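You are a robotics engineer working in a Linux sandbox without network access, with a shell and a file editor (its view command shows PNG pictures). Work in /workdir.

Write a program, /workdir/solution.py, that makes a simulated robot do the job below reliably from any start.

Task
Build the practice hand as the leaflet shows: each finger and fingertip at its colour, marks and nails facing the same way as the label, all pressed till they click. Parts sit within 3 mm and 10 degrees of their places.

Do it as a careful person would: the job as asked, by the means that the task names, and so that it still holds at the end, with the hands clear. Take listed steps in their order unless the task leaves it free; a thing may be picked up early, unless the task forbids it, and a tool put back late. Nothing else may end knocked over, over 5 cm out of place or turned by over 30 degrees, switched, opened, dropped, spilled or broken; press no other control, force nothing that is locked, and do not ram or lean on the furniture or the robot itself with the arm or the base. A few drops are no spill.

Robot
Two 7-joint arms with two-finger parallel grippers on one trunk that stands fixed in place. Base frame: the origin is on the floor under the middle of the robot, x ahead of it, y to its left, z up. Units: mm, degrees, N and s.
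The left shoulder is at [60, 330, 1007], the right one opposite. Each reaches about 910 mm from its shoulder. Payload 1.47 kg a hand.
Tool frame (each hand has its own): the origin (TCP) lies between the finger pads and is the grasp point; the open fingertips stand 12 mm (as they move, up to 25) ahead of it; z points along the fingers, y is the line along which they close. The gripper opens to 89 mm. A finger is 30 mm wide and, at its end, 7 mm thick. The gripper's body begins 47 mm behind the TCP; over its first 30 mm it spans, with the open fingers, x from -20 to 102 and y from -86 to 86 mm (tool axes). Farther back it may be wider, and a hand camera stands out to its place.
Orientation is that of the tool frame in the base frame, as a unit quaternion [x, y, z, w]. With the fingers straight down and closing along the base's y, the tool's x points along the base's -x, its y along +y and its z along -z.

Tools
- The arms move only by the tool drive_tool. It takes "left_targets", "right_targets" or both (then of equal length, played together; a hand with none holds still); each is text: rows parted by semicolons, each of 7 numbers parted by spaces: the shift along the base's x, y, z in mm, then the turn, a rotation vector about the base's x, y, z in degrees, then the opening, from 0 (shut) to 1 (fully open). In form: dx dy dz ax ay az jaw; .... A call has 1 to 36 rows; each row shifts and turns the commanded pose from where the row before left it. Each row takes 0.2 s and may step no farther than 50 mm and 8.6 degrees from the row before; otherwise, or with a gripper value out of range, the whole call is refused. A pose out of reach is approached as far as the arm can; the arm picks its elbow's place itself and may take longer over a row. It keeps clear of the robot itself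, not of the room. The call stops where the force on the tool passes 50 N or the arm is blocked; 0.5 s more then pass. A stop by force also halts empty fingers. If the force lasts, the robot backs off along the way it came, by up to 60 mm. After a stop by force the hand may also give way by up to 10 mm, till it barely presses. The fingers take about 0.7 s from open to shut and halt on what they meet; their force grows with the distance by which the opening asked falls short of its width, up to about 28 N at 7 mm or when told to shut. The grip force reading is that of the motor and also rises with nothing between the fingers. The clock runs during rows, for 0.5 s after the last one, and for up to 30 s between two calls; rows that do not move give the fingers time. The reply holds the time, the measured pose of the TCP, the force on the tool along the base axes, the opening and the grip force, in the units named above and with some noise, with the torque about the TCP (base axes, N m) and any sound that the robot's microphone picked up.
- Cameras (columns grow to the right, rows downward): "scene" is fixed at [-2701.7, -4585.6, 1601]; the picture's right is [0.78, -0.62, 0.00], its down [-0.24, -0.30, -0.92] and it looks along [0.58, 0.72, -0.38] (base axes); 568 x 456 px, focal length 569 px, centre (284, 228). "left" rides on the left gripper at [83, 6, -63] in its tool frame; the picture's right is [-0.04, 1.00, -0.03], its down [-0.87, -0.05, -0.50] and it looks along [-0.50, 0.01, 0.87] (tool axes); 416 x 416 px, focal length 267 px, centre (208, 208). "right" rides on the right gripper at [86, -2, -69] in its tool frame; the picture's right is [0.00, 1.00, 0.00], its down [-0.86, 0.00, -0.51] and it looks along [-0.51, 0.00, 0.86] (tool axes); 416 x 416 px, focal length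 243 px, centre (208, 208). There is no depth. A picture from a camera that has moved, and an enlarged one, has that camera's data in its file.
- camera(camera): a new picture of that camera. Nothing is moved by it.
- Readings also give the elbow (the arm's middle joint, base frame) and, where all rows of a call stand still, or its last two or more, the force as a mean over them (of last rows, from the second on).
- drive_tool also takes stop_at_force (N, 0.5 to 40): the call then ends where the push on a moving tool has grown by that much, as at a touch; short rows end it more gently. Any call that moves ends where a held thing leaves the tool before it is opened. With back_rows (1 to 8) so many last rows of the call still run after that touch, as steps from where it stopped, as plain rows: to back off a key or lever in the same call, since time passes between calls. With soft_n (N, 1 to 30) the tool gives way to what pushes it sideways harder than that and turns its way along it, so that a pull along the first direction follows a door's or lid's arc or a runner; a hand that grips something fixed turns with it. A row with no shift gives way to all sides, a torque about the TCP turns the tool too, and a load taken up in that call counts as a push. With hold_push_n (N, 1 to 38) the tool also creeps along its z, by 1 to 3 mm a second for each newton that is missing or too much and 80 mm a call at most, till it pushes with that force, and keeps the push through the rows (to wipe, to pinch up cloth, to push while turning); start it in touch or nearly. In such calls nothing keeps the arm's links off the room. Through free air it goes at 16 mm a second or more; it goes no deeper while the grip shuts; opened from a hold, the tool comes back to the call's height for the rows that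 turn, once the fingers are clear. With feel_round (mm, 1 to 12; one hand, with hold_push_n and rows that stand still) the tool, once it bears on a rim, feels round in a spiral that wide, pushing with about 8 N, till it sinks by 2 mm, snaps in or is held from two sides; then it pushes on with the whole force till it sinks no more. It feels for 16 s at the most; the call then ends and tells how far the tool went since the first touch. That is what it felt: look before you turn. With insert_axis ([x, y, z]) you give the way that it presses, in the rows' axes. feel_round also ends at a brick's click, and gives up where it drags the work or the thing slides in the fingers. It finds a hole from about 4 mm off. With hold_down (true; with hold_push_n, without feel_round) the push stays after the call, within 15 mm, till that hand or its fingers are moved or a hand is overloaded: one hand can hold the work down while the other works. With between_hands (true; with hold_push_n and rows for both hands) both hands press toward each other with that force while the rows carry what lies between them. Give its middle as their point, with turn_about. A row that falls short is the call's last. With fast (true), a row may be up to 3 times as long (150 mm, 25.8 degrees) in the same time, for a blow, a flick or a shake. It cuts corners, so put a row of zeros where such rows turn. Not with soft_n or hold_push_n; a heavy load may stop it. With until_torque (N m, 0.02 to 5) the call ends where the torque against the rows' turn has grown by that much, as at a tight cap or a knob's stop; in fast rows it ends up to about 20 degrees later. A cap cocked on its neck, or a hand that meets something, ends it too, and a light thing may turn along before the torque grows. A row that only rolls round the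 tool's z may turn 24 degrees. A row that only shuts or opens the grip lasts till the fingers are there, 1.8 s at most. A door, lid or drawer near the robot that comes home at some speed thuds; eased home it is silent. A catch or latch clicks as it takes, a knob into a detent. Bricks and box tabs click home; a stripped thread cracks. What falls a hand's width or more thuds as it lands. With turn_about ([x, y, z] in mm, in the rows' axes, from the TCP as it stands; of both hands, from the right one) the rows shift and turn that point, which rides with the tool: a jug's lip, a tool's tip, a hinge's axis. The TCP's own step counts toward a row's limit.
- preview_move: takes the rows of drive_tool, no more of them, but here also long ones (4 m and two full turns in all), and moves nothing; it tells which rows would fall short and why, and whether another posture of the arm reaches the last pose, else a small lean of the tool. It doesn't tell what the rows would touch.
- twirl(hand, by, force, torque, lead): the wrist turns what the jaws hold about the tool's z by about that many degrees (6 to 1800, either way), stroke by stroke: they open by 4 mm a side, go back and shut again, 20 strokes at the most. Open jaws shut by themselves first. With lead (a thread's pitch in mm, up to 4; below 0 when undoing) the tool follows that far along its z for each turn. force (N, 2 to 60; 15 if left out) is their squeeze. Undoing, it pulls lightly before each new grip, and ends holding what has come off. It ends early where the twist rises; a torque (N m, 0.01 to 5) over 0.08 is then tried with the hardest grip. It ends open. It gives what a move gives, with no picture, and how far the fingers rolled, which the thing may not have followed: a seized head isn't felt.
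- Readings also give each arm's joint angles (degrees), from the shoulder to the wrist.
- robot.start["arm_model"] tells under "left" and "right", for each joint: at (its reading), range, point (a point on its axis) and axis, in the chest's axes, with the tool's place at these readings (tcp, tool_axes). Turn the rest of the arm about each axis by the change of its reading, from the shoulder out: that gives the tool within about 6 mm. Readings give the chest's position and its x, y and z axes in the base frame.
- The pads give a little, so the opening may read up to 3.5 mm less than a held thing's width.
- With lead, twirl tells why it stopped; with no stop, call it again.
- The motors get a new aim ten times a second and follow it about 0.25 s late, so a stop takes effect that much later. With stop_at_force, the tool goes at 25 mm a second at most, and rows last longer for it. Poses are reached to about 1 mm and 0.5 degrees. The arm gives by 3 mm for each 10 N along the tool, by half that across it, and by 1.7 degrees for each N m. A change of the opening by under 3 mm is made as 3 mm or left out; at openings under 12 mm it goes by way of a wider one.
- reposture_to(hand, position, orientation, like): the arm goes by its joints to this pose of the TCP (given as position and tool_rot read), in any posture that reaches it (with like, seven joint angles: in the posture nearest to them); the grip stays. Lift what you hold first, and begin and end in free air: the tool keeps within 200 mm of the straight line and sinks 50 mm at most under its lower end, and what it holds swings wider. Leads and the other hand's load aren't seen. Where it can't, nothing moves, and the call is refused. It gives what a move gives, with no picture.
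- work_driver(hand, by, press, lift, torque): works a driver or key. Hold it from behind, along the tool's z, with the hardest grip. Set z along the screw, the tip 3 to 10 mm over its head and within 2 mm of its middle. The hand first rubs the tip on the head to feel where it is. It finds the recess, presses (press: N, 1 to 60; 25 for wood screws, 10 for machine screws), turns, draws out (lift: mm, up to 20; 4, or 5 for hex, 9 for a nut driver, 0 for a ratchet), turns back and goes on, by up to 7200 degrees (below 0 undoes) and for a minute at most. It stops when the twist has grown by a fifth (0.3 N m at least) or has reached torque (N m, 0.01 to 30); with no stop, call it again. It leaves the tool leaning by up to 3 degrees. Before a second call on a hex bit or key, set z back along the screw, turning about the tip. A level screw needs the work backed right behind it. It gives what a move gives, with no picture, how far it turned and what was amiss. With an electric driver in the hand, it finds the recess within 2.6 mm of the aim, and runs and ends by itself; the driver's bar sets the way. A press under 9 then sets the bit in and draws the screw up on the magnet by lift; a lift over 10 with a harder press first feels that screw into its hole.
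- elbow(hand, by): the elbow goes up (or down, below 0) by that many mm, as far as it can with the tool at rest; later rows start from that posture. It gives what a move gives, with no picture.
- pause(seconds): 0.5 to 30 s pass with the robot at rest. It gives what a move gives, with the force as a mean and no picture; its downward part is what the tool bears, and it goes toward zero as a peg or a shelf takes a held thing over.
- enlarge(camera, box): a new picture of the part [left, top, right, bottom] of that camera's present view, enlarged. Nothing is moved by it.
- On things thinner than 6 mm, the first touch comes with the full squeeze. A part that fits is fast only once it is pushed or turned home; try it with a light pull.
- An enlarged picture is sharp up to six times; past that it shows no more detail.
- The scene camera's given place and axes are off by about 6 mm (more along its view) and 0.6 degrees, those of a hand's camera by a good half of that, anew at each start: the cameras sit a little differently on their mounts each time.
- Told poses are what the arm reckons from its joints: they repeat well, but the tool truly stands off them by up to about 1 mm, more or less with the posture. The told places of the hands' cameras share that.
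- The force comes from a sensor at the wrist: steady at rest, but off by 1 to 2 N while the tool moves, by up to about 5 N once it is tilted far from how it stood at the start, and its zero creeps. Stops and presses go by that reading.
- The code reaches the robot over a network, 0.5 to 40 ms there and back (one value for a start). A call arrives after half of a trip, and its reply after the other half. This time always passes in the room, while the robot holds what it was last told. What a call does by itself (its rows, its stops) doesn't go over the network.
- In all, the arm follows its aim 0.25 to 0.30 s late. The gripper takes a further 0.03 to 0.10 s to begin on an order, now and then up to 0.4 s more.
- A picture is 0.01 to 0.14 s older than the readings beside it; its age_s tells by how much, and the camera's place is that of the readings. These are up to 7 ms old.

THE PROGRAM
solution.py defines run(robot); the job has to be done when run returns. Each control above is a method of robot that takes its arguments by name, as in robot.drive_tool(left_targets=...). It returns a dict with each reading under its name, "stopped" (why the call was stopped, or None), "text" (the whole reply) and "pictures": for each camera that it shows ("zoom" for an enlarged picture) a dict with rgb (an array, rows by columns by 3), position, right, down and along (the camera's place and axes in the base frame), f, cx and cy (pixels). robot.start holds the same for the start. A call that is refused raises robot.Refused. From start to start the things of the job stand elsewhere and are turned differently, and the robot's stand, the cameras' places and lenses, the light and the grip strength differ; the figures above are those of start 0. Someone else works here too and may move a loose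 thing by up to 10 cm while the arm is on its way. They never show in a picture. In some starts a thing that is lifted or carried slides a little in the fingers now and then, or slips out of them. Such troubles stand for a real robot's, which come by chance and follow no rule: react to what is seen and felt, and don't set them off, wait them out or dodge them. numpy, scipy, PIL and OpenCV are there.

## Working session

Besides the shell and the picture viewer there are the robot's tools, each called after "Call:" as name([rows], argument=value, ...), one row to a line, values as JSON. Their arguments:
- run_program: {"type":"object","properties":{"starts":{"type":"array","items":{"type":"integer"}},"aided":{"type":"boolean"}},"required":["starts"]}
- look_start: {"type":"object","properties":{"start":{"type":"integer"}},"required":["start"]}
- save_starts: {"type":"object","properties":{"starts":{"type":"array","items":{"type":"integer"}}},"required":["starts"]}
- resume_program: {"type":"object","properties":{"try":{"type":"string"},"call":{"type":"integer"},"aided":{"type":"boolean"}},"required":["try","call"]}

Start 0 reads:
t: 0.0
left_position: [420.0, 194.1, 1015.3]
left_tool_rot: [-0.001, 1.0, 0.0, 0.0]
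left_wrist_force: [0.0, 0.0, 0.0]
left_torque: [0.0, 0.0, 0.0]
left_opening: 88.9
left_grasp_force: 0.0
left_joint angles: [72.2, -26.0, -43.6, 126.5, -18.3, 73.8, -143.0]
left_elbow: [66.1, 431.2, 1287.0]
right_position: [441.4, -136.2, 1061.3]
right_tool_rot: [0.0, 1.0, -0.001, -0.001]
right_wrist_force: [0.0, 0.0, 0.0]
right_torque: [0.0, 0.0, 0.0]
right_opening: 88.9
right_grasp_force: 0.1
right_joint angles: [64.7, -12.2, -33.8, 112.0, -6.9, 78.3, -147.1]
right_elbow: [78.1, -360.0, 1303.0]
chest position: [0.2, -0.1, 1007.1]
chest axes: [[1.0, 0.0, 0.0], [0.0, 1.0, 0.0], [0.0, 0.0, 1.0]]
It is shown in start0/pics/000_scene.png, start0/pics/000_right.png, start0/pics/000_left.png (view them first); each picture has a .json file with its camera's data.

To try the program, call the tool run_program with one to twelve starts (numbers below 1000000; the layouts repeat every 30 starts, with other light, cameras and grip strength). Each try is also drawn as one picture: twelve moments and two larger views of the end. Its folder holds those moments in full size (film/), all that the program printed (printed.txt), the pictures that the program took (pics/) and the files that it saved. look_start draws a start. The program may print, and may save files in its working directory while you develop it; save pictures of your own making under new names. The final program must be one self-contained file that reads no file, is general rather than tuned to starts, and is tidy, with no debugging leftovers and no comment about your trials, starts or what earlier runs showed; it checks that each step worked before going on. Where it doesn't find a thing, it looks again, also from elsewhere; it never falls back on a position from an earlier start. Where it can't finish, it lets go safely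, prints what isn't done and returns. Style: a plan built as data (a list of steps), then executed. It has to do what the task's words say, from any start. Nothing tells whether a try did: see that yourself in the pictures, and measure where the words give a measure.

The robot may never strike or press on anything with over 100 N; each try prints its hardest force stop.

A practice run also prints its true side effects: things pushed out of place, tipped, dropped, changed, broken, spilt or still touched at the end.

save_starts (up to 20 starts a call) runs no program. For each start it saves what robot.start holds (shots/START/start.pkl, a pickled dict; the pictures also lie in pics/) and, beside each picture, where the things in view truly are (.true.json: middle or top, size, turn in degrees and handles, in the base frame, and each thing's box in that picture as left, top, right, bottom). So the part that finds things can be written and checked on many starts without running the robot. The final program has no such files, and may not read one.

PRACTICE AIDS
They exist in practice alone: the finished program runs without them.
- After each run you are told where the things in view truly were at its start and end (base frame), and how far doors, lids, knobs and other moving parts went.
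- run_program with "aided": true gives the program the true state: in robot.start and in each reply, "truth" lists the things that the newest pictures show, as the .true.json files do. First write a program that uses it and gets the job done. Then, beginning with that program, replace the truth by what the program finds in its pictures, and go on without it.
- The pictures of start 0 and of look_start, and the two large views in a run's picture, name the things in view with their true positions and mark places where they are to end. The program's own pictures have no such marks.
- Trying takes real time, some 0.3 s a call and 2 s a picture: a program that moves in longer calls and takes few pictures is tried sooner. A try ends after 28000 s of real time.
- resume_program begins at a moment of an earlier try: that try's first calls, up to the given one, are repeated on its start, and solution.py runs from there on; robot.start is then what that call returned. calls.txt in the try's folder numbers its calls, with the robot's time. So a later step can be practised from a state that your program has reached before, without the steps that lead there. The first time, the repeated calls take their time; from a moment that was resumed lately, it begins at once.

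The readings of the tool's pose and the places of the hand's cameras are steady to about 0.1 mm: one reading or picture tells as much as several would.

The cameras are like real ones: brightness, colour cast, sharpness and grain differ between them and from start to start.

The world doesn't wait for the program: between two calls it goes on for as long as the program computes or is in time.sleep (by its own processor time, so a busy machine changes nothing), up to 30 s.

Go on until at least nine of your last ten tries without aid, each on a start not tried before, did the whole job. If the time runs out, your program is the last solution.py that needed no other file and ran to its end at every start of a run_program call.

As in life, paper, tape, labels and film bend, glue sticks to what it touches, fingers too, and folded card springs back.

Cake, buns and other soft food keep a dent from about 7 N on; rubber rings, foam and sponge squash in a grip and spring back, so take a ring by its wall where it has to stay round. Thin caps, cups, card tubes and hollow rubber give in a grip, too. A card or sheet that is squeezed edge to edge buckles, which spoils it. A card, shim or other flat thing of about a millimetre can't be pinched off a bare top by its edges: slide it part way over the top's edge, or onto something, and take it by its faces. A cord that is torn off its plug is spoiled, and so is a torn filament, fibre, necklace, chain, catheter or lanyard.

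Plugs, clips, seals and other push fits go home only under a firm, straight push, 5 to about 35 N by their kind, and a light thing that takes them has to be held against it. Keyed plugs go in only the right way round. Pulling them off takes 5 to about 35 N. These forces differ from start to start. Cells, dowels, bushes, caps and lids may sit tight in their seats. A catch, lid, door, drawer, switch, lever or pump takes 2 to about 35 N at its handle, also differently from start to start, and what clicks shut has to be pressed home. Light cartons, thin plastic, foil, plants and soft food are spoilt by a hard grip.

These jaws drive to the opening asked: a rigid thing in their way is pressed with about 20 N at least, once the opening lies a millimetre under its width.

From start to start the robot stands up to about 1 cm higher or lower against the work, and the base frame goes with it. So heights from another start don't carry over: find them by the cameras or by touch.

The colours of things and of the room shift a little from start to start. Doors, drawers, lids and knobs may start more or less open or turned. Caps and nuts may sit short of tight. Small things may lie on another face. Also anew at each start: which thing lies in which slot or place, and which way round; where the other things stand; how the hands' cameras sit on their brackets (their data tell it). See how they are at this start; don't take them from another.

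```bash
cd /workdir; ls -laR . | head -50; cat start0/pics/*.json; nproc; free -g; python3 -c "import numpy, scipy, cv2, PIL, sys; print(sys.version, numpy.__version__, scipy.__version__, cv2.__version__, PIL.__version__)"
```

```text
.:
total 16
drwxr-xr-x  4 agent agent 4096 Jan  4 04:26 .
drwxr-xr-x 22 root  root  4096 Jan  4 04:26 ..
drwxr-xr-x  2 agent agent 4096 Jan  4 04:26 pics
drwxr-xr-x  3 agent agent 4096 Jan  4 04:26 start0

./pics:
total 8
drwxr-xr-x 2 agent agent 4096 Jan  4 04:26 .
drwxr-xr-x 4 agent agent 4096 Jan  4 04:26 ..

./start0:
total 12
drwxr-xr-x 3 agent agent 4096 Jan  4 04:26 .
drwxr-xr-x 4 agent agent 4096 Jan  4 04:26 ..
drwxr-xr-x 2 agent agent 4096 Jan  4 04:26 pics

./start0/pics:
total 1028
drwxr-xr-x 2 agent agent   4096 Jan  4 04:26 .
drwxr-xr-x 3 agent agent   4096 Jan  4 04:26 ..
-rw-r--r-- 1 agent agent    195 Jan  1  1970 000_left.json
-rw-r--r-- 1 agent agent 290139 Jan  1  1970 000_left.png
-rw-r--r-- 1 agent agent    195 Jan  1  1970 000_right.json
-rw-r--r-- 1 agent agent 281950 Jan  1  1970 000_right.png
-rw-r--r-- 1 agent agent    199 Jan  1  1970 000_scene.json
-rw-r--r-- 1 agent agent 457999 Jan  1  1970 000_scene.png
{"position": [336.6, 200.2, 1078.4], "right": [0.0376, 0.9988, 0.0314], "down": [0.8662, -0.0483, 0.4974], "along": [0.4983, 0.0085, -0.867], "f": 267.1, "cx": 208.0, "cy": 208.0, "age_s": 0.132}{"position": [355.0, -137.0, 1128.7], "right": [0.0024, 1.0, -0.0041], "down": [0.8621, 0.0001, 0.5066], "along": [0.5066, -0.0048, -0.8621], "f": 243.1, "cx": 208.0, "cy": 208.0, "age_s": 0.128}{"position": [-2701.7, -4585.6, 1601.0], "right": [0.7823, -0.6229, 0.0], "down": [-0.2382, -0.2992, -0.924], "along": [0.5756, 0.7228, -0.3824], "f": 569.4, "cx": 284.0, "cy": 228.0, "age_s": 0.096}2
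               total        used        free      shared  buff/cache   available
Mem:               3           0           3           0           0           3
Swap:              0           0           0
3.13.15 (main, Aug  5 2026, 12:25:43) [GCC 15.3.0] 2.3.5 1.16.1 4.12.0 12.3.0
```

View /workdir/start0/pics/000_scene.png

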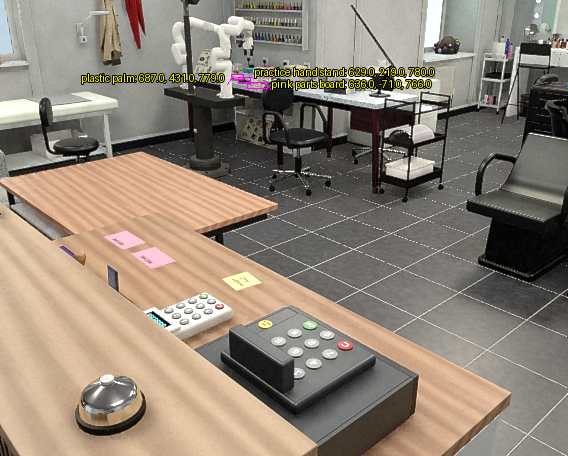

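View /workdir/start0/pics/000_right.png

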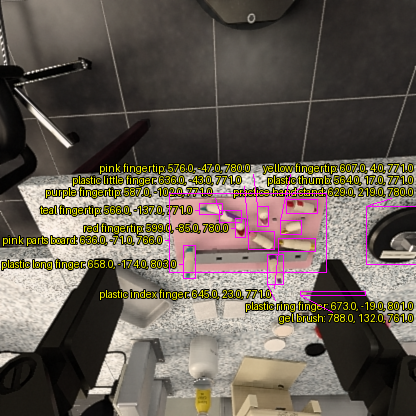

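View /workdir/start0/pics/000_left.png

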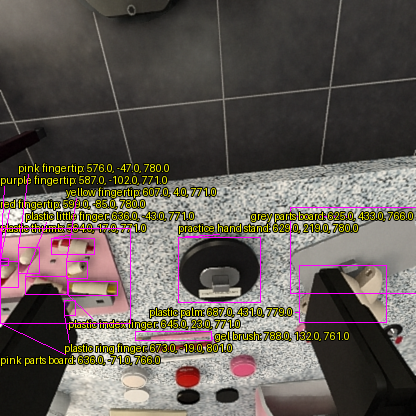

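Call:
save_starts(starts=[0,1,2,3,4,5,6,7])

```text
shots/0: start.pkl, pics/000_scene.true.json, pics/000_right.true.json, pics/000_left.true.json
shots/1: start.pkl, pics/000_scene.true.json, pics/000_right.true.json, pics/000_left.true.json
shots/2: start.pkl, pics/000_scene.true.json, pics/000_right.true.json, pics/000_left.true.json
shots/3: start.pkl, pics/000_scene.true.json, pics/000_right.true.json, pics/000_left.true.json
shots/4: start.pkl, pics/000_scene.true.json, pics/000_right.true.json, pics/000_left.true.json
shots/5: start.pkl, pics/000_scene.true.json, pics/000_right.true.json, pics/000_left.true.json
shots/6: start.pkl, pics/000_scene.true.json, pics/000_right.true.json, pics/000_left.true.json
shots/7: start.pkl, pics/000_scene.true.json, pics/000_right.true.json, pics/000_left.true.json
```

Call:
look_start(start=1)

```text
t: 0.0
left_position: [432.8, 164.7, 1011.9]
left_tool_rot: [0.0, 1.0, 0.0, 0.0]
left_wrist_force: [0.0, 0.0, 0.0]
left_torque: [0.0, 0.0, 0.0]
left_opening: 88.7
left_grasp_force: 0.1
left_joint angles: [50.6, -14.8, -24.1, 123.5, -6.4, 70.1, -150.6]
left_elbow: [59.0, 365.9, 1303.0]
right_position: [398.6, -235.6, 1091.9]
right_tool_rot: [0.001, 1.0, 0.0, 0.001]
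right_wrist_force: [0.0, 0.0, 0.0]
right_torque: [0.0, 0.0, 0.0]
right_opening: 88.7
right_grasp_force: 0.1
right_joint angles: [88.1, -44.9, -46.9, 117.9, -31.2, 95.4, -132.2]
right_elbow: [91.7, -512.9, 1239.9]
chest position: [-0.1, 0.0, 1007.0]
chest axes: [[1.0, -0.0001, 0.0], [0.0001, 1.0, 0.0], [0.0, 0.0, 1.0]]
pictures: runs/002_start1/pics/000_scene.png, runs/002_start1/pics/000_right.png, runs/002_start1/pics/000_left.png
```

```bash
cd /workdir; ls -R shots/0; cat shots/0/pics/000_right.true.json; echo; cat shots/0/pics/000_left.true.json; echo; cat shots/0/pics/000_scene.true.json; python3 -c "
import pickle
d=pickle.load(open('shots/0/start.pkl','rb'))
for k,v in d.items():
    if k=='pictures':
        for c,p in v.items():
            print(c,{a:(b.shape if hasattr(b,'shape') else b) for a,b in p.items()})
    else: print(k,repr(v))
"
```

```text
shots/0:
pics
start.pkl

shots/0/pics:
000_left.json
000_left.png
000_left.true.json
000_right.json
000_right.png
000_right.true.json
000_scene.json
000_scene.png
000_scene.true.json
{"time_s": 0.0, "things": [{"name": "practice hand stand", "centre": [629.0, 219.0, 780.0], "size": [124.0, 124.0, 46.0], "yaw": 90.0, "tilt": 0, "foot_top_z": [757.0, 803.0], "box": [366, 206, 416, 264]}, {"name": "plastic palm", "centre": [687.0, 431.0, 779.0], "size": [126.0, 38.0, 112.0], "yaw": -30.0, "tilt": 94, "foot_top_z": [757.0, 802.0]}, {"name": "plastic thumb", "centre": [564.0, 17.0, 771.0], "size": [18.0, 18.0, 55.0], "yaw": -12.0, "tilt": 91, "foot_top_z": [760.0, 783.0], "box": [286, 199, 317, 213]}, {"name": "plastic index finger", "centre": [645.0, 23.0, 771.0], "size": [18.0, 18.0, 71.0], "yaw": -11.0, "tilt": 90, "foot_top_z": [760.0, 783.0], "box": [278, 238, 315, 251]}, {"name": "plastic long finger", "centre":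 [658.0, -174.0, 803.0], "size": [18.0, 18.0, 80.0], "yaw": -78.0, "tilt": 0, "foot_top_z": [763.0, 843.0], "box": [183, 245, 195, 278]}, {"name": "plastic ring finger", "centre": [673.0, -19.0, 801.0], "size": [18.0, 18.0, 75.0], "yaw": -80.0, "tilt": 0, "foot_top_z": [764.0, 839.0], "box": [267, 254, 283, 284]}, {"name": "plastic little finger", "centre": [636.0, -43.0, 771.0], "size": [18.0, 18.0, 60.0], "yaw": 144.0, "tilt": 90, "foot_top_z": [758.0, 784.0], "box": [248, 231, 274, 249]}, {"name": "red fingertip", "centre": [599.0, -85.0, 780.0], "size": [16.0, 17.0, 35.0], "yaw": 99.0, "tilt": 0, "foot_top_z": [763.0, 798.0], "box": [235, 218, 245, 237]}, {"name": "yellow fingertip", "centre": [607.0, 4.0, 771.0], "size": [16.0, 17.0, 35.0], "yaw": 18.0, "tilt": 90, "foot_top_z": [762.0, 779.0], "box": [280, 220, 301, 234]}, {"name": "teal fingertip", "centre": [566.0, -137.0, 771.0], "size": [16.0, 17.0, 35.0], "yaw": -15.0, "tilt": 90, "foot_top_z": [762.0, 779.0], "box": [199, 203, 222, 214]}, {"name": "purple fingertip", "centre": [587.0, -102.0, 771.0], "size": [16.0, 17.0, 35.0], "yaw": 153.0, "tilt": 90, "foot_top_z": [762.0, 779.0], "box": [219, 210, 241, 222]}, {"name": "pink fingertip", "centre": [576.0, -47.0, 780.0], "size": [16.0, 17.0, 35.0], "yaw": 83.0, "tilt": 0, "foot_top_z": [763.0, 798.0], "box": [257, 206, 268, 226]}, {"name": "pink parts board", "centre": [636.0, -71.0, 766.0], "size": [270.0, 170.0, 19.0], "yaw": -88.0, "tilt": 0, "foot_top_z": [757.0, 776.0], "box": [169, 193, 326, 272]}, {"name": "grey parts board", "centre": [625.0, 433.0, 766.0], "size": [180.0, 120.0, 18.0], "yaw": -65.0, "tilt": 0, "foot_top_z": [757.0, 775.0]}, {"name": "gel brush", "centre": [788.0, 132.0, 761.0], "size": [140.0, 9.0, 9.0], "yaw": -89.0, "tilt": 4, "foot_top_z":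 [756.0, 766.0], "box": [300, 291, 365, 295]}]}
{"time_s": 0.0, "things": [{"name": "practice hand stand", "centre": [629.0, 219.0, 780.0], "size": [124.0, 124.0, 46.0], "yaw": 90.0, "tilt": 0, "foot_top_z": [757.0, 803.0], "box": [178, 237, 260, 302]}, {"name": "plastic palm", "centre": [687.0, 431.0, 779.0], "size": [126.0, 38.0, 112.0], "yaw": -30.0, "tilt": 94, "foot_top_z": [757.0, 802.0], "box": [299, 265, 386, 322]}, {"name": "plastic thumb", "centre": [564.0, 17.0, 771.0], "size": [18.0, 18.0, 55.0], "yaw": -12.0, "tilt": 91, "foot_top_z": [760.0, 783.0], "box": [51, 238, 94, 254]}, {"name": "plastic index finger", "centre": [645.0, 23.0, 771.0], "size": [18.0, 18.0, 71.0], "yaw": -11.0, "tilt": 90, "foot_top_z": [760.0, 783.0], "box": [68, 281, 117, 295]}, {"name": "plastic long finger", "centre": [658.0, -174.0, 803.0], "size": [18.0, 18.0, 80.0], "yaw": -78.0, "tilt": 0, "foot_top_z": [763.0, 843.0]}, {"name": "plastic ring finger", "centre": [673.0, -19.0, 801.0], "size": [18.0, 18.0, 75.0], "yaw": -80.0, "tilt": 0, "foot_top_z": [764.0, 839.0], "box": [64, 300, 75, 315]}, {"name": "plastic little finger", "centre": [636.0, -43.0, 771.0], "size": [18.0, 18.0, 60.0], "yaw": 144.0, "tilt": 90, "foot_top_z": [758.0, 784.0], "box": [25, 276, 67, 294]}, {"name": "red fingertip", "centre": [599.0, -85.0, 780.0], "size": [16.0, 17.0, 35.0], "yaw": 99.0, "tilt": 0, "foot_top_z": [763.0, 798.0], "box": [0, 261, 18, 287]}, {"name": "yellow fingertip", "centre": [607.0, 4.0, 771.0], "size": [16.0, 17.0, 35.0], "yaw": 18.0, "tilt": 90, "foot_top_z": [762.0, 779.0], "box": [66, 261, 87, 278]}, {"name": "teal fingertip", "centre": [566.0, -137.0, 771.0], "size": [16.0, 17.0, 35.0], "yaw": -15.0, "tilt": 90, "foot_top_z": [762.0, 779.0]}, {"name": "purple fingertip", "centre":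 [587.0, -102.0, 771.0], "size": [16.0, 17.0, 35.0], "yaw": 153.0, "tilt": 90, "foot_top_z": [762.0, 779.0], "box": [0, 258, 8, 265]}, {"name": "pink fingertip", "centre": [576.0, -47.0, 780.0], "size": [16.0, 17.0, 35.0], "yaw": 83.0, "tilt": 0, "foot_top_z": [763.0, 798.0], "box": [18, 247, 39, 273]}, {"name": "pink parts board", "centre": [636.0, -71.0, 766.0], "size": [270.0, 170.0, 19.0], "yaw": -88.0, "tilt": 0, "foot_top_z": [757.0, 776.0], "box": [0, 228, 130, 323]}, {"name": "grey parts board", "centre": [625.0, 433.0, 766.0], "size": [180.0, 120.0, 18.0], "yaw": -65.0, "tilt": 0, "foot_top_z": [757.0, 775.0], "box": [290, 207, 416, 293]}, {"name": "gel brush", "centre": [788.0, 132.0, 761.0], "size": [140.0, 9.0, 9.0], "yaw": -89.0, "tilt": 4, "foot_top_z": [756.0, 766.0], "box": [135, 331, 211, 340]}]}
{"time_s": 0.0, "things": [{"name": "practice hand stand", "centre": [629.0, 219.0, 780.0], "size": [124.0, 124.0, 46.0], "yaw": 90.0, "tilt": 0, "foot_top_z": [757.0, 803.0], "box": [238, 77, 250, 83]}, {"name": "plastic palm", "centre": [687.0, 431.0, 779.0], "size": [126.0, 38.0, 112.0], "yaw": -30.0, "tilt": 94, "foot_top_z": [757.0, 802.0], "box": [231, 74, 243, 79]}, {"name": "plastic thumb", "centre": [564.0, 17.0, 771.0], "size": [18.0, 18.0, 55.0], "yaw": -12.0, "tilt": 91, "foot_top_z": [760.0, 783.0]}, {"name": "plastic index finger", "centre": [645.0, 23.0, 771.0], "size": [18.0, 18.0, 71.0], "yaw": -11.0, "tilt": 90, "foot_top_z": [760.0, 783.0]}, {"name": "plastic long finger", "centre": [658.0, -174.0, 803.0], "size": [18.0, 18.0, 80.0], "yaw": -78.0, "tilt": 0, "foot_top_z": [763.0, 843.0]}, {"name": "plastic ring finger", "centre": [673.0, -19.0, 801.0], "size": [18.0, 18.0, 75.0], "yaw": -80.0, "tilt": 0, "foot_top_z": [764.0, 839.0]}, {"name":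 "plastic little finger", "centre": [636.0, -43.0, 771.0], "size": [18.0, 18.0, 60.0], "yaw": 144.0, "tilt": 90, "foot_top_z": [758.0, 784.0]}, {"name": "red fingertip", "centre": [599.0, -85.0, 780.0], "size": [16.0, 17.0, 35.0], "yaw": 99.0, "tilt": 0, "foot_top_z": [763.0, 798.0]}, {"name": "yellow fingertip", "centre": [607.0, 4.0, 771.0], "size": [16.0, 17.0, 35.0], "yaw": 18.0, "tilt": 90, "foot_top_z": [762.0, 779.0]}, {"name": "teal fingertip", "centre": [566.0, -137.0, 771.0], "size": [16.0, 17.0, 35.0], "yaw": -15.0, "tilt": 90, "foot_top_z": [762.0, 779.0]}, {"name": "purple fingertip", "centre": [587.0, -102.0, 771.0], "size": [16.0, 17.0, 35.0], "yaw": 153.0, "tilt": 90, "foot_top_z": [762.0, 779.0]}, {"name": "pink fingertip", "centre": [576.0, -47.0, 780.0], "size": [16.0, 17.0, 35.0], "yaw": 83.0, "tilt": 0, "foot_top_z": [763.0, 798.0]}, {"name": "pink parts board", "centre": [636.0, -71.0, 766.0], "size": [270.0, 170.0, 19.0], "yaw": -88.0, "tilt": 0, "foot_top_z": [757.0, 776.0], "box": [247, 82, 267, 88]}, {"name": "grey parts board", "centre": [625.0, 433.0, 766.0], "size": [180.0, 120.0, 18.0], "yaw": -65.0, "tilt": 0, "foot_top_z": [757.0, 775.0]}, {"name": "gel brush", "centre": [788.0, 132.0, 761.0], "size": [140.0, 9.0, 9.0], "yaw": -89.0, "tilt": 4, "foot_top_z": [756.0, 766.0]}]}stopped None
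text 't: 0.0\nleft_position: [420.0, 194.1, 1015.3]\nleft_tool_rot: [-0.001, 1.0, 0.0, 0.0]\nleft_wrist_force: [0.0, 0.0, 0.0]\nleft_torque: [0.0, 0.0, 0.0]\nleft_opening: 88.9\nleft_grasp_force: 0.0\nleft_joint angles: [72.2, -26.0, -43.6, 126.5, -18.3, 73.8, -143.0]\nleft_elbow: [66.1, 431.2, 1287.0]\nright_position: [441.4, -136.2, 1061.3]\nright_tool_rot: [0.0, 1.0, -0.001, -0.001]\nright_wrist_force: [0.0, 0.0, 0.0]\nright_torque: [0.0, 0.0, 0.0]\nright_opening: 88.9\nright_grasp_force: 0.1\nright_joint angles: [64.7, -12.2, -33.8, 112.0, -6.9, 78.3, -147.1]\nright_elbow: [78.1, -360.0, 1303.0]\nchest position: [0.2, -0.1, 1007.1]\nchest axes: [[1.0, 0.0, 0.0], [0.0, 1.0, 0.0], [0.0, 0.0, 1.0]]'
t 0.0
left_position [420.0, 194.1, 1015.3]
left_tool_rot [-0.001, 1.0, 0.0, 0.0]
left_wrist_force [0.0, 0.0, 0.0]
left_torque [0.0, 0.0, 0.0]
left_opening 88.9
left_grasp_force 0.0
left_joint angles [72.2, -26.0, -43.6, 126.5, -18.3, 73.8, -143.0]
left_elbow [66.1, 431.2, 1287.0]
right_position [441.4, -136.2, 1061.3]
right_tool_rot [0.0, 1.0, -0.001, -0.001]
right_wrist_force [0.0, 0.0, 0.0]
right_torque [0.0, 0.0, 0.0]
right_opening 88.9
right_grasp_force 0.1
right_joint angles [64.7, -12.2, -33.8, 112.0, -6.9, 78.3, -147.1]
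right_elbow [78.1, -360.0, 1303.0]
chest position [0.2, -0.1, 1007.1]
chest axes [[1.0, 0.0, 0.0], [0.0, 1.0, 0.0], [0.0, 0.0, 1.0]]
scene {'position': (3,), 'right': (3,), 'down': (3,), 'along': (3,), 'f': 569.4, 'cx': 284.0, 'cy': 228.0, 'age_s': 0.096, 'rgb': (456, 568, 3)}
right {'position': (3,), 'right': (3,), 'down': (3,), 'along': (3,), 'f': 243.1, 'cx': 208.0, 'cy': 208.0, 'age_s': 0.128, 'rgb': (416, 416, 3)}
left {'position': (3,), 'right': (3,), 'down': (3,), 'along': (3,), 'f': 267.1, 'cx': 208.0, 'cy': 208.0, 'age_s': 0.132, 'rgb': (416, 416, 3)}
arm_model {'left': {'at': [72.23, -25.98, -43.56, 126.47, -18.27, 73.82, -142.95], 'range': [[-175.0, 175.0], [-116.0, 118.0], [-175.0, 175.0], [-3.0, 181.0], [-175.0, 175.0], [-95.0, 178.0], [-175.0, 175.0]], 'point': [[60.0, 330.0, 0.0], [60.0, 330.0, 0.0], [20.8, 452.2, 263.4], [65.7, 430.7, 280.1], [359.5, 239.9, 255.1], [359.5, 239.9, 255.1], [420.1, 194.2, 158.1]], 'axis': [[0.0, 0.0, -1.0], [0.9523, 0.3052, 0.0], [0.1337, -0.4172, -0.8989], [0.501, 0.8111, -0.3019], [-0.7671, 0.5777, 0.2791], [0.6014, 0.7989, -0.0008], [0.0008, 0.0004, 1.0]], 'slides': [False, False, False, False, False, False, False], 'tcp': [420.0, 194.1, 8.3], 'tool_axes': [[-1.0, -0.0014, 0.0008], [-0.0014, 1.0, -0.0004], [-0.0008, -0.0004, -1.0]]}, 'right': {'at': [64.72, -12.19, -33.84, 112.02, -6.95, 78.35, -147.14], 'range': [[-175.0, 175.0], [-116.0, 118.0], [-175.0, 175.0], [-3.0, 181.0], [-175.0, 175.0], [-95.0, 178.0], [-175.0, 175.0]], 'point': [[60.0, -330.0, 0.0], [60.0, -330.0, 0.0], [33.6, -386.0, 286.4], [78.2, -359.9, 295.6], [378.0, -177.1, 301.1], [378.0, -177.1, 301.1], [441.7, -136.0, 204.0]], 'axis': [[0.0, 0.0, 1.0], [-0.9042, 0.4271, 0.0], [-0.0902, -0.191, 0.9774], [-0.5186, 0.8469, 0.1176], [0.8221, 0.5317, -0.2038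], [-0.5432, 0.8396, -0.0008], [-0.0011, -0.0017, -1.0]], 'slides': [False, False, False, False, False, False, False], 'tcp': [441.5, -136.2, 54.2], 'tool_axes': [[-1.0, -0.0008, 0.0011], [-0.0008, 1.0, -0.0017], [-0.0011, -0.0017, -1.0]]}}
```

```bash
cd /workdir; python3 -c "
import json
for s in range(8):
    d=json.load(open(f'shots/{s}/pics/000_right.true.json'))
    print('start',s)
    for t in d['things']:
        print('  ',t['name'],t['centre'],t['size'],t['yaw'],t['tilt'],t['foot_top_z'], [k for k in t if k not in ('name','centre','size','yaw','tilt','foot_top_z','box')])
"
python3 -c "
from PIL import Image
ims=[]
W=Image.new('RGB',(416*4,416*4))
for s in range(8):
    for j,c in enumerate(['right','left']):
        W.paste(Image.open(f'shots/{s}/pics/000_{c}.png'),(((s%2)*2+j)*416,(s//2)*416))
W.save('pics/all.png')
"
```

```text
start 0
   practice hand stand [629.0, 219.0, 780.0] [124.0, 124.0, 46.0] 90.0 0 [757.0, 803.0] []
   plastic palm [687.0, 431.0, 779.0] [126.0, 38.0, 112.0] -30.0 94 [757.0, 802.0] []
   plastic thumb [564.0, 17.0, 771.0] [18.0, 18.0, 55.0] -12.0 91 [760.0, 783.0] []
   plastic index finger [645.0, 23.0, 771.0] [18.0, 18.0, 71.0] -11.0 90 [760.0, 783.0] []
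   plastic long finger [658.0, -174.0, 803.0] [18.0, 18.0, 80.0] -78.0 0 [763.0, 843.0] []
   plastic ring finger [673.0, -19.0, 801.0] [18.0, 18.0, 75.0] -80.0 0 [764.0, 839.0] []
   plastic little finger [636.0, -43.0, 771.0] [18.0, 18.0, 60.0] 144.0 90 [758.0, 784.0] []
   red fingertip [599.0, -85.0, 780.0] [16.0, 17.0, 35.0] 99.0 0 [763.0, 798.0] []
   yellow fingertip [607.0, 4.0, 771.0] [16.0, 17.0, 35.0] 18.0 90 [762.0, 779.0] []
   teal fingertip [566.0, -137.0, 771.0] [16.0, 17.0, 35.0] -15.0 90 [762.0, 779.0] []
   purple fingertip [587.0, -102.0, 771.0] [16.0, 17.0, 35.0] 153.0 90 [762.0, 779.0] []
   pink fingertip [576.0, -47.0, 780.0] [16.0, 17.0, 35.0] 83.0 0 [763.0, 798.0] []
   pink parts board [636.0, -71.0, 766.0] [270.0, 170.0, 19.0] -88.0 0 [757.0, 776.0] []
   grey parts board [625.0, 433.0, 766.0] [180.0, 120.0, 18.0] -65.0 0 [757.0, 775.0] []
   gel brush [788.0, 132.0, 761.0] [140.0, 9.0, 9.0] -89.0 4 [756.0, 766.0] []
start 1
   practice hand stand [607.0, 75.0, 785.0] [124.0, 124.0, 46.0] -157.0 0 [762.0, 808.0] []
   plastic palm [572.0, 364.0, 784.0] [126.0, 38.0, 112.0] -26.0 94 [761.0, 808.0] []
   plastic thumb [515.0, -56.0, 776.0] [18.0, 18.0, 55.0] 49.0 91 [765.0, 788.0] []
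   plastic index finger [657.0, -77.0, 776.0] [18.0, 18.0, 71.0] -9.0 90 [765.0, 788.0] []
   plastic long finger [643.0, -268.0, 809.0] [18.0, 18.0, 80.0] -85.0 0 [769.0, 849.0] []
   plastic ring finger [630.0, -119.0, 806.0] [18.0, 18.0, 75.0] -92.0 0 [769.0, 844.0] []
   plastic little finger [664.0, -154.0, 776.0] [18.0, 18.0, 60.0] -151.0 90 [763.0, 789.0] []
   red fingertip [583.0, -125.0, 776.0] [16.0, 17.0, 35.0] 158.0 90 [767.0, 784.0] []
   yellow fingertip [577.0, -291.0, 776.0] [16.0, 17.0, 35.0] -130.0 90 [767.0, 784.0] []
   teal fingertip [608.0, -264.0, 776.0] [16.0, 17.0, 35.0] 124.0 90 [767.0, 784.0] []
   purple fingertip [594.0, -85.0, 776.0] [16.0, 17.0, 35.0] -1.0 90 [767.0, 784.0] []
   pink fingertip [475.0, -227.0, 770.0] [16.0, 17.0, 35.0] -177.0 90 [760.0, 780.0] []
   grey parts board [619.0, 306.0, 771.0] [180.0, 120.0, 18.0] -87.0 0 [762.0, 780.0] []
   pink parts board [594.0, -172.0, 771.0] [270.0, 170.0, 19.0] -85.0 0 [762.0, 781.0] []
   gel brush [731.0, -47.0, 766.0] [140.0, 9.0, 9.0] -89.0 4 [761.0, 771.0] []
start 2
   practice hand stand [635.0, 9.0, 792.0] [124.0, 124.0, 46.0] -111.0 0 [769.0, 815.0] []
   plastic palm [665.0, 180.0, 831.0] [126.0, 38.0, 112.0] 109.0 0 [775.0, 887.0] []
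   plastic index finger [687.0, -157.0, 812.0] [18.0, 18.0, 71.0] 87.0 0 [776.0, 847.0] []
   plastic long finger [690.0, -107.0, 816.0] [18.0, 18.0, 80.0] 87.0 0 [776.0, 856.0] []
   plastic ring finger [678.0, -307.0, 814.0] [18.0, 18.0, 75.0] -88.0 0 [776.0, 851.0] []
   plastic little finger [684.0, -207.0, 806.0] [18.0, 18.0, 60.0] -93.0 0 [776.0, 836.0] []
   red fingertip [609.0, -170.0, 793.0] [16.0, 17.0, 35.0] 93.0 0 [775.0, 810.0] []
   yellow fingertip [662.0, -383.0, 777.0] [16.0, 17.0, 35.0] -84.0 90 [767.0, 787.0] []
   teal fingertip [566.0, -182.0, 783.0] [16.0, 17.0, 35.0] -65.0 90 [775.0, 791.0] []
   purple fingertip [573.0, -256.0, 783.0] [16.0, 17.0, 35.0] -164.0 90 [775.0, 791.0] []
   pink fingertip [575.0, -126.0, 783.0] [16.0, 17.0, 35.0] -146.0 90 [775.0, 791.0] []
   grey parts board [691.0, 202.0, 778.0] [180.0, 120.0, 18.0] -78.0 0 [769.0, 787.0] []
   pink parts board [644.0, -205.0, 779.0] [270.0, 170.0, 19.0] -93.0 0 [769.0, 788.0] []
start 3
   practice hand stand [614.0, -6.0, 786.0] [124.0, 124.0, 46.0] 80.0 0 [763.0, 809.0] []
   plastic palm [656.0, 244.0, 786.0] [126.0, 38.0, 112.0] -128.0 94 [762.0, 809.0] []
   plastic thumb [596.0, -294.0, 778.0] [18.0, 18.0, 55.0] -15.0 91 [766.0, 789.0] []
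   plastic index finger [713.0, -154.0, 777.0] [18.0, 18.0, 71.0] 83.0 76 [759.0, 796.0] []
   plastic long finger [600.0, -356.0, 810.0] [18.0, 18.0, 80.0] 80.0 0 [770.0, 850.0] []
   plastic ring finger [647.0, -214.0, 808.0] [18.0, 18.0, 75.0] -114.0 0 [770.0, 845.0] []
   plastic little finger [708.0, -271.0, 772.0] [18.0, 18.0, 60.0] -101.0 90 [763.0, 781.0] []
   red fingertip [562.0, -207.0, 787.0] [16.0, 17.0, 35.0] -78.0 0 [769.0, 804.0] []
   yellow fingertip [484.0, -369.0, 771.0] [16.0, 17.0, 35.0] -122.0 90 [762.0, 781.0] []
   teal fingertip [565.0, -145.0, 777.0] [16.0, 17.0, 35.0] -75.0 90 [769.0, 786.0] []
   purple fingertip [518.0, -200.0, 777.0] [16.0, 17.0, 35.0] -117.0 90 [769.0, 786.0] []
   pink fingertip [544.0, -253.0, 777.0] [16.0, 17.0, 35.0] -120.0 90 [769.0, 786.0] []
   pink parts board [593.0, -249.0, 773.0] [270.0, 170.0, 19.0] -108.0 0 [763.0, 782.0] []
   grey parts board [669.0, 173.0, 772.0] [180.0, 120.0, 18.0] -78.0 0 [763.0, 781.0] []
start 4
   practice hand stand [541.0, 75.0, 791.0] [124.0, 124.0, 46.0] 48.0 0 [768.0, 814.0] []
   plastic palm [763.0, 304.0, 785.0] [126.0, 38.0, 112.0] -152.0 91 [761.0, 809.0] []
   plastic thumb [565.0, -275.0, 782.0] [18.0, 18.0, 55.0] 113.0 91 [771.0, 793.0] []
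   plastic index finger [580.0, -129.0, 809.0] [18.0, 18.0, 71.0] -96.0 0 [774.0, 845.0] []
   plastic long finger [622.0, -103.0, 815.0] [18.0, 18.0, 80.0] 60.0 0 [775.0, 855.0] []
   plastic ring finger [505.0, -261.0, 811.0] [18.0, 18.0, 75.0] -115.0 0 [774.0, 849.0] []
   plastic little finger [607.0, -196.0, 782.0] [18.0, 18.0, 60.0] 137.0 90 [771.0, 793.0] []
   red fingertip [564.0, -32.0, 782.0] [16.0, 17.0, 35.0] -142.0 90 [773.0, 790.0] []
   yellow fingertip [528.0, -148.0, 782.0] [16.0, 17.0, 35.0] 114.0 90 [773.0, 790.0] []
   teal fingertip [469.0, -236.0, 782.0] [16.0, 17.0, 35.0] 24.0 90 [773.0, 790.0] []
   purple fingertip [486.0, -178.0, 791.0] [16.0, 17.0, 35.0] 73.0 0 [774.0, 809.0] []
   pink fingertip [513.0, -63.0, 782.0] [16.0, 17.0, 35.0] -171.0 90 [773.0, 790.0] []
   pink parts board [538.0, -172.0, 777.0] [270.0, 170.0, 19.0] -119.0 0 [768.0, 787.0] []
   grey parts board [644.0, 306.0, 777.0] [180.0, 120.0, 18.0] -99.0 0 [768.0, 786.0] []
start 5
   practice hand stand [609.0, 174.0, 782.0] [124.0, 124.0, 46.0] -156.0 0 [759.0, 805.0] []
   plastic palm [643.0, 391.0, 781.0] [126.0, 38.0, 112.0] 110.0 94 [758.0, 804.0] []
   plastic thumb [528.0, -129.0, 773.0] [18.0, 18.0, 55.0] -31.0 91 [762.0, 785.0] []
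   plastic index finger [691.0, -51.0, 773.0] [18.0, 18.0, 71.0] -139.0 90 [762.0, 784.0] []
   plastic long finger [613.0, -258.0, 806.0] [18.0, 18.0, 80.0] 82.0 0 [766.0, 846.0] []
   plastic ring finger [648.0, -113.0, 803.0] [18.0, 18.0, 75.0] 80.0 0 [766.0, 841.0] []
   plastic little finger [684.0, -138.0, 773.0] [18.0, 18.0, 60.0] -18.0 90 [762.0, 785.0] []
   red fingertip [546.0, -204.0, 782.0] [16.0, 17.0, 35.0] 88.0 0 [765.0, 800.0] []
   yellow fingertip [507.0, -202.0, 773.0] [16.0, 17.0, 35.0] -131.0 90 [764.0, 781.0] []
   teal fingertip [617.0, -81.0, 773.0] [16.0, 17.0, 35.0] -137.0 90 [764.0, 781.0] []
   purple fingertip [573.0, -67.0, 782.0] [16.0, 17.0, 35.0] -113.0 0 [765.0, 800.0] []
   pink fingertip [572.0, -159.0, 773.0] [16.0, 17.0, 35.0] 84.0 90 [764.0, 781.0] []
   pink parts board [598.0, -152.0, 768.0] [270.0, 170.0, 19.0] -104.0 0 [759.0, 778.0] []
   grey parts board [625.0, 358.0, 768.0] [180.0, 120.0, 18.0] -99.0 0 [759.0, 777.0] []
   gel brush [739.0, 48.0, 763.0] [140.0, 9.0, 9.0] -99.0 4 [758.0, 768.0] []
start 6
   practice hand stand [641.0, 114.0, 782.0] [124.0, 124.0, 46.0] 87.0 0 [759.0, 805.0] []
   plastic palm [625.0, 392.0, 781.0] [126.0, 38.0, 112.0] -133.0 94 [758.0, 805.0] []
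   plastic thumb [535.0, -113.0, 773.0] [18.0, 18.0, 55.0] -83.0 91 [762.0, 785.0] []
   plastic index finger [692.0, -9.0, 774.0] [18.0, 18.0, 71.0] -10.0 90 [762.0, 786.0] []
   plastic long finger [634.0, -68.0, 805.0] [18.0, 18.0, 80.0] -85.0 0 [765.0, 845.0] []
   plastic ring finger [654.0, -110.0, 803.0] [18.0, 18.0, 75.0] 77.0 0 [766.0, 841.0] []
   plastic little finger [646.0, -210.0, 796.0] [18.0, 18.0, 60.0] -86.0 0 [766.0, 826.0] []
   red fingertip [547.0, -233.0, 773.0] [16.0, 17.0, 35.0] -63.0 90 [764.0, 781.0] []
   yellow fingertip [593.0, -154.0, 773.0] [16.0, 17.0, 35.0] -118.0 90 [765.0, 781.0] []
   teal fingertip [586.0, -16.0, 782.0] [16.0, 17.0, 35.0] -79.0 0 [765.0, 800.0] []
   purple fingertip [557.0, -66.0, 773.0] [16.0, 17.0, 35.0] -160.0 90 [765.0, 781.0] []
   pink fingertip [611.0, -188.0, 773.0] [16.0, 17.0, 35.0] -125.0 90 [765.0, 781.0] []
   pink parts board [614.0, -107.0, 768.0] [270.0, 170.0, 19.0] -94.0 0 [759.0, 778.0] []
   grey parts board [631.0, 311.0, 768.0] [180.0, 120.0, 18.0] -70.0 0 [759.0, 777.0] []
start 7
   practice hand stand [618.0, 196.0, 781.0] [124.0, 124.0, 46.0] -68.0 0 [758.0, 804.0] []
   plastic palm [530.0, 466.0, 781.0] [126.0, 38.0, 112.0] -148.0 94 [758.0, 804.0] []
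   plastic thumb [717.0, -146.0, 773.0] [18.0, 18.0, 55.0] -29.0 91 [762.0, 784.0] []
   plastic index finger [674.0, 91.0, 773.0] [18.0, 18.0, 71.0] -166.0 90 [762.0, 784.0] []
   plastic long finger [688.0, -120.0, 805.0] [18.0, 18.0, 80.0] -79.0 0 [765.0, 845.0] []
   plastic ring finger [660.0, 27.0, 803.0] [18.0, 18.0, 75.0] -79.0 0 [765.0, 840.0] []
   plastic little finger [669.0, -22.0, 795.0] [18.0, 18.0, 60.0] 101.0 0 [765.0, 825.0] []
   red fingertip [609.0, 24.0, 772.0] [16.0, 17.0, 35.0] 146.0 90 [764.0, 781.0] []
   yellow fingertip [637.0, -107.0, 772.0] [16.0, 17.0, 35.0] -124.0 90 [764.0, 781.0] []
   teal fingertip [548.0, 40.0, 772.0] [16.0, 17.0, 35.0] 163.0 90 [764.0, 781.0] []
   purple fingertip [568.0, -8.0, 772.0] [16.0, 17.0, 35.0] 121.0 90 [764.0, 781.0] []
   pink fingertip [570.0, -116.0, 772.0] [16.0, 17.0, 35.0] 128.0 90 [764.0, 781.0] []
   grey parts board [556.0, 407.0, 767.0] [180.0, 120.0, 18.0] -69.0 0 [758.0, 776.0] []
   practice nail [667.0, 442.0, 770.0] [40.0, 40.0, 22.0] -91.0 0 [759.0, 781.0] []
   pink parts board [630.0, -30.0, 768.0] [270.0, 170.0, 19.0] -79.0 0 [758.0, 777.0] []
   practice nail [758.0, 346.0, 770.0] [40.0, 40.0, 22.0] -89.0 0 [759.0, 781.0] []
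```

View /workdir/pics/all.png

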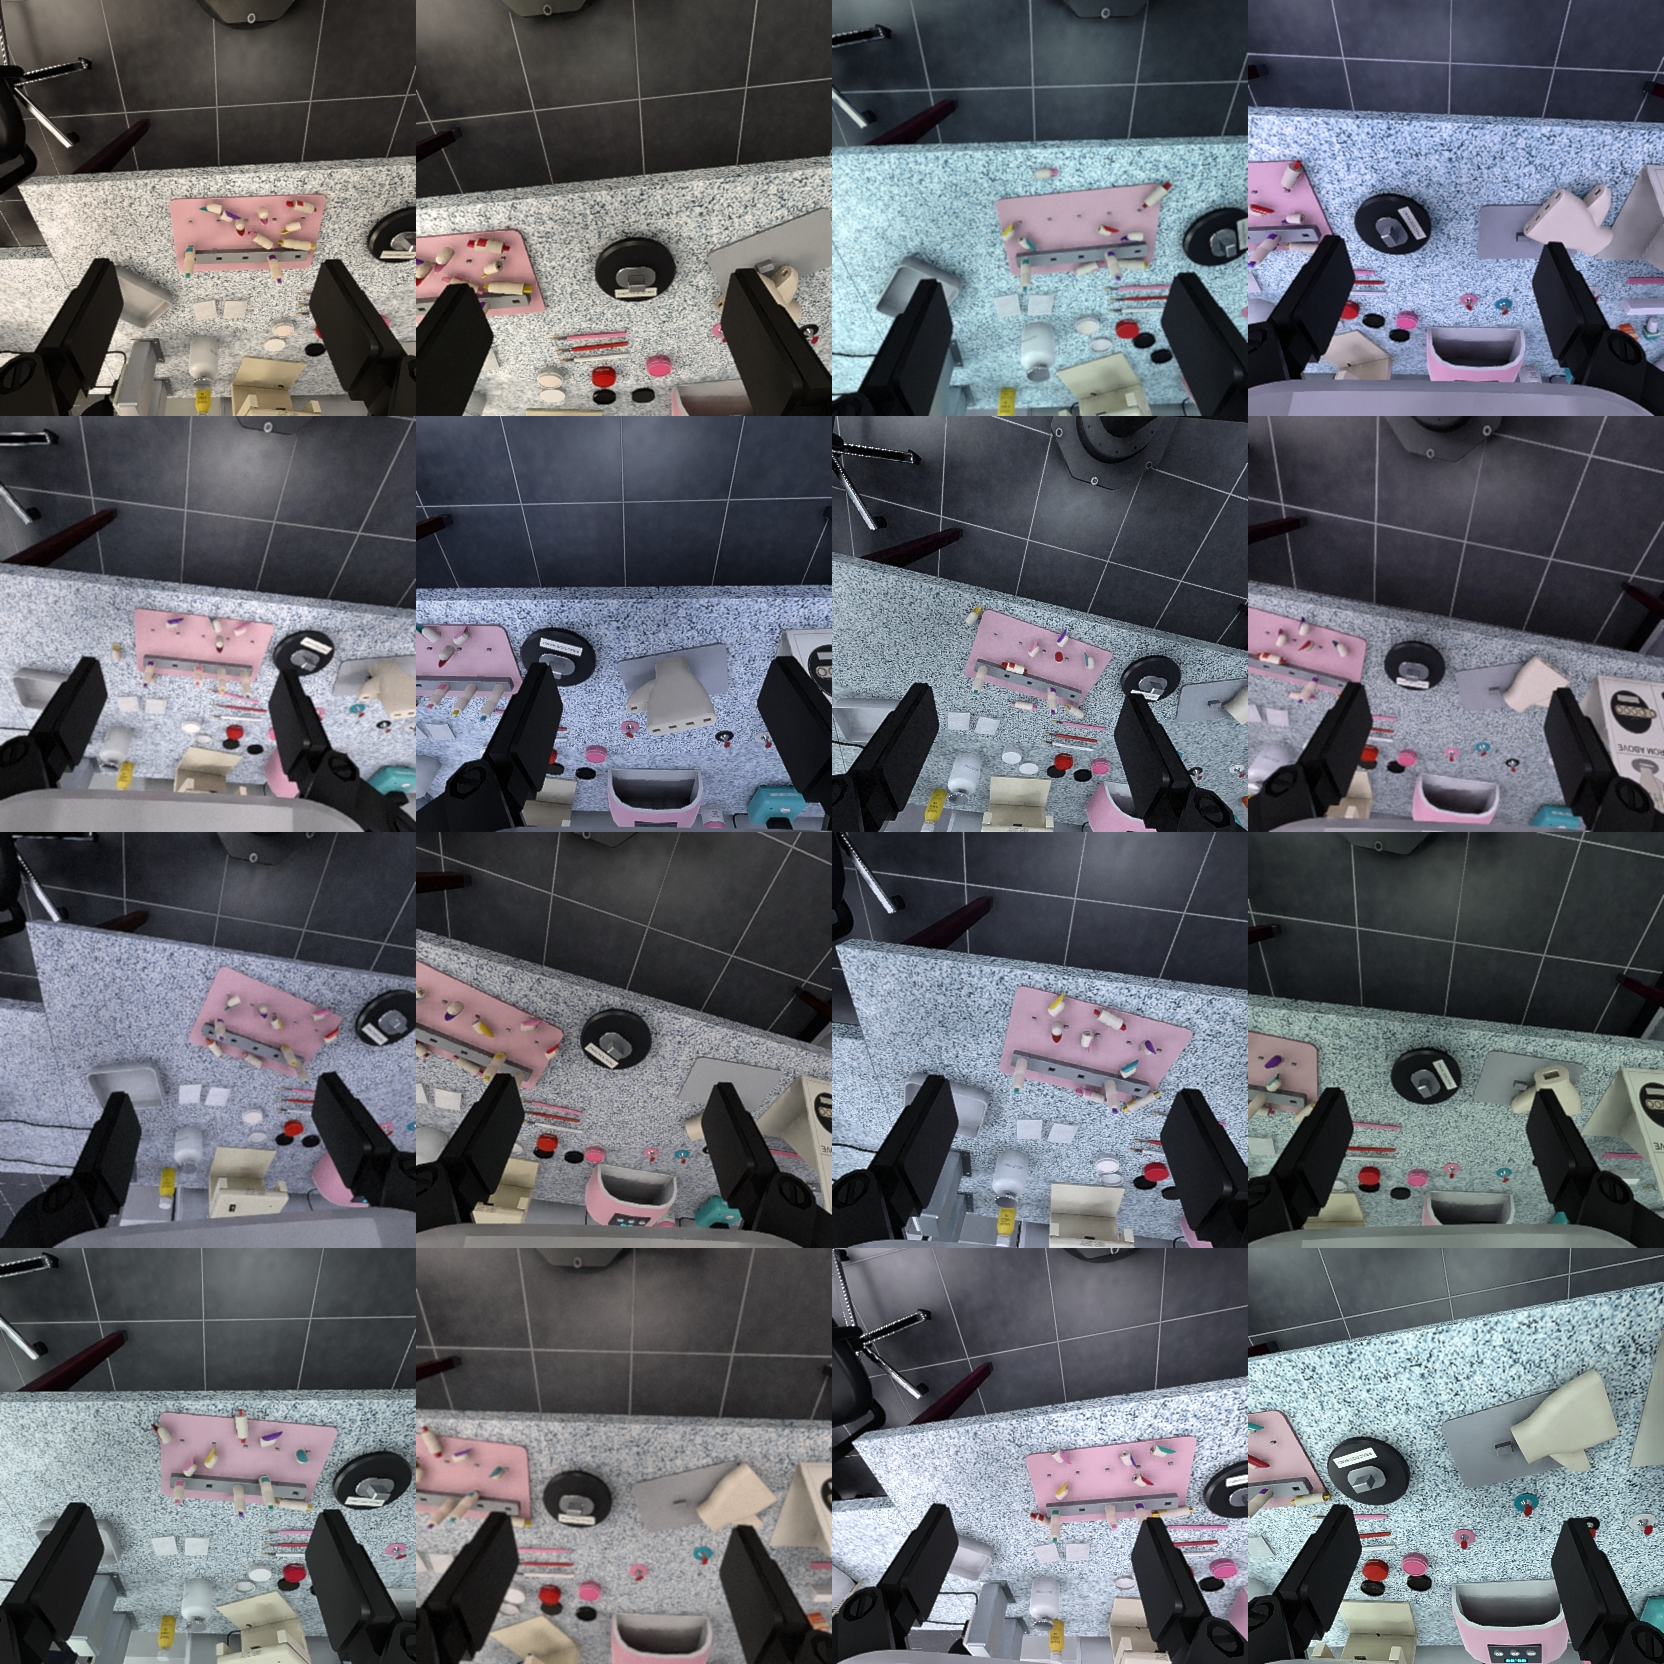

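```bash
mkdir -p /workdir/dev; cd /workdir; cat > dev/base0.py <<'EOF'
import numpy as np, cv2, time, os, sys, pickle
from scipy.spatial.transform import Rotation as Rot

def unit(v):
    v=np.asarray(v,float); return v/np.linalg.norm(v)
def frame(z,x):
    z=unit(z); x=np.asarray(x,float); x=unit(x-z*(x@z)); return np.column_stack([x,np.cross(z,x),z])
class Arm:
    def __init__(s,robot,side):
        s.r=robot; s.side=side; s.upd(robot.start); s.jaw=1.0
        pic=robot.start['pictures'][side]
        s.cp=s.R.T@(np.array(pic['position'])-s.p)
        s.cR=s.R.T@np.column_stack([pic['right'],pic['down'],pic['along']])
    def upd(s,rep):
        s.p=np.array(rep[s.side+'_position']); s.R=Rot.from_quat(rep[s.side+'_tool_rot']).as_matrix(); s.last=rep
    def go(s,p,R=None,jaw=None,**kw):
        if R is None: R=s.R
        if jaw is not None: s.jaw=jaw
        d=np.array(p)-s.p; rv=Rot.from_matrix(R@s.R.T).as_rotvec(degrees=True)
        n=int(max(1,np.ceil(np.linalg.norm(d)/45),np.ceil(np.linalg.norm(rv)/8)))
        row=' '.join('%.3f'%v for v in [*(d/n),*(rv/n),s.jaw])
        rep=s.r.drive_tool(**{s.side+'_targets':';'.join([row]*n)},**kw)
        s.upd(rep); return rep
    def look(s,target,dist,along,down):
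        along=unit(along); down=np.asarray(down,float); down=unit(down-along*(down@along))
        C=np.column_stack([np.cross(down,along),down,along])
        R=C@s.cR.T
        p=np.array(target)-along*dist-R@s.cp
        return s.go(p,R)
EOF
cat dev/base0.py > solution.py; cat >> solution.py <<'EOF'
def run(robot):
    print(os.getcwd(), os.listdir('.'), os.path.exists('/workdir/dev'))
    print([a for a in dir(robot) if not a.startswith('_')])
    T={t['name']:t for t in robot.start['truth']}
    print(T.keys())
    L=Arm(robot,'left'); R=Arm(robot,'right')
    rep=R.look(T['pink parts board']['centre'],260,[0.2,0,-1],[1,0,0]); print(rep['text']); print(rep['pictures'].keys())
    rep=robot.enlarge(camera='right',box=[104,104,312,312]); print(rep['text']); print({k:{a:(b.shape if a=='rgb' else b) for a,b in v.items()} for k,v in rep['pictures'].items()})
    rep=robot.camera(camera='right'); print(rep['text'])
    L.look(T['practice hand stand']['centre'],220,[0.2,0,-1],[1,0,0])
    robot.enlarge(camera='left',box=[104,104,312,312])
    L.look(T['plastic palm']['centre'],260,[0.2,0,-1],[1,0,0])
    robot.enlarge(camera='left',box=[104,104,312,312])
    rep=L.look([650,650,830],330,[0.5,0.3,-1],[1,0,0]); print(rep['text'])
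    robot.enlarge(camera='left',box=[104,104,312,312])
    print(rep['truth'])
EOF
```

```text
(no output)
```

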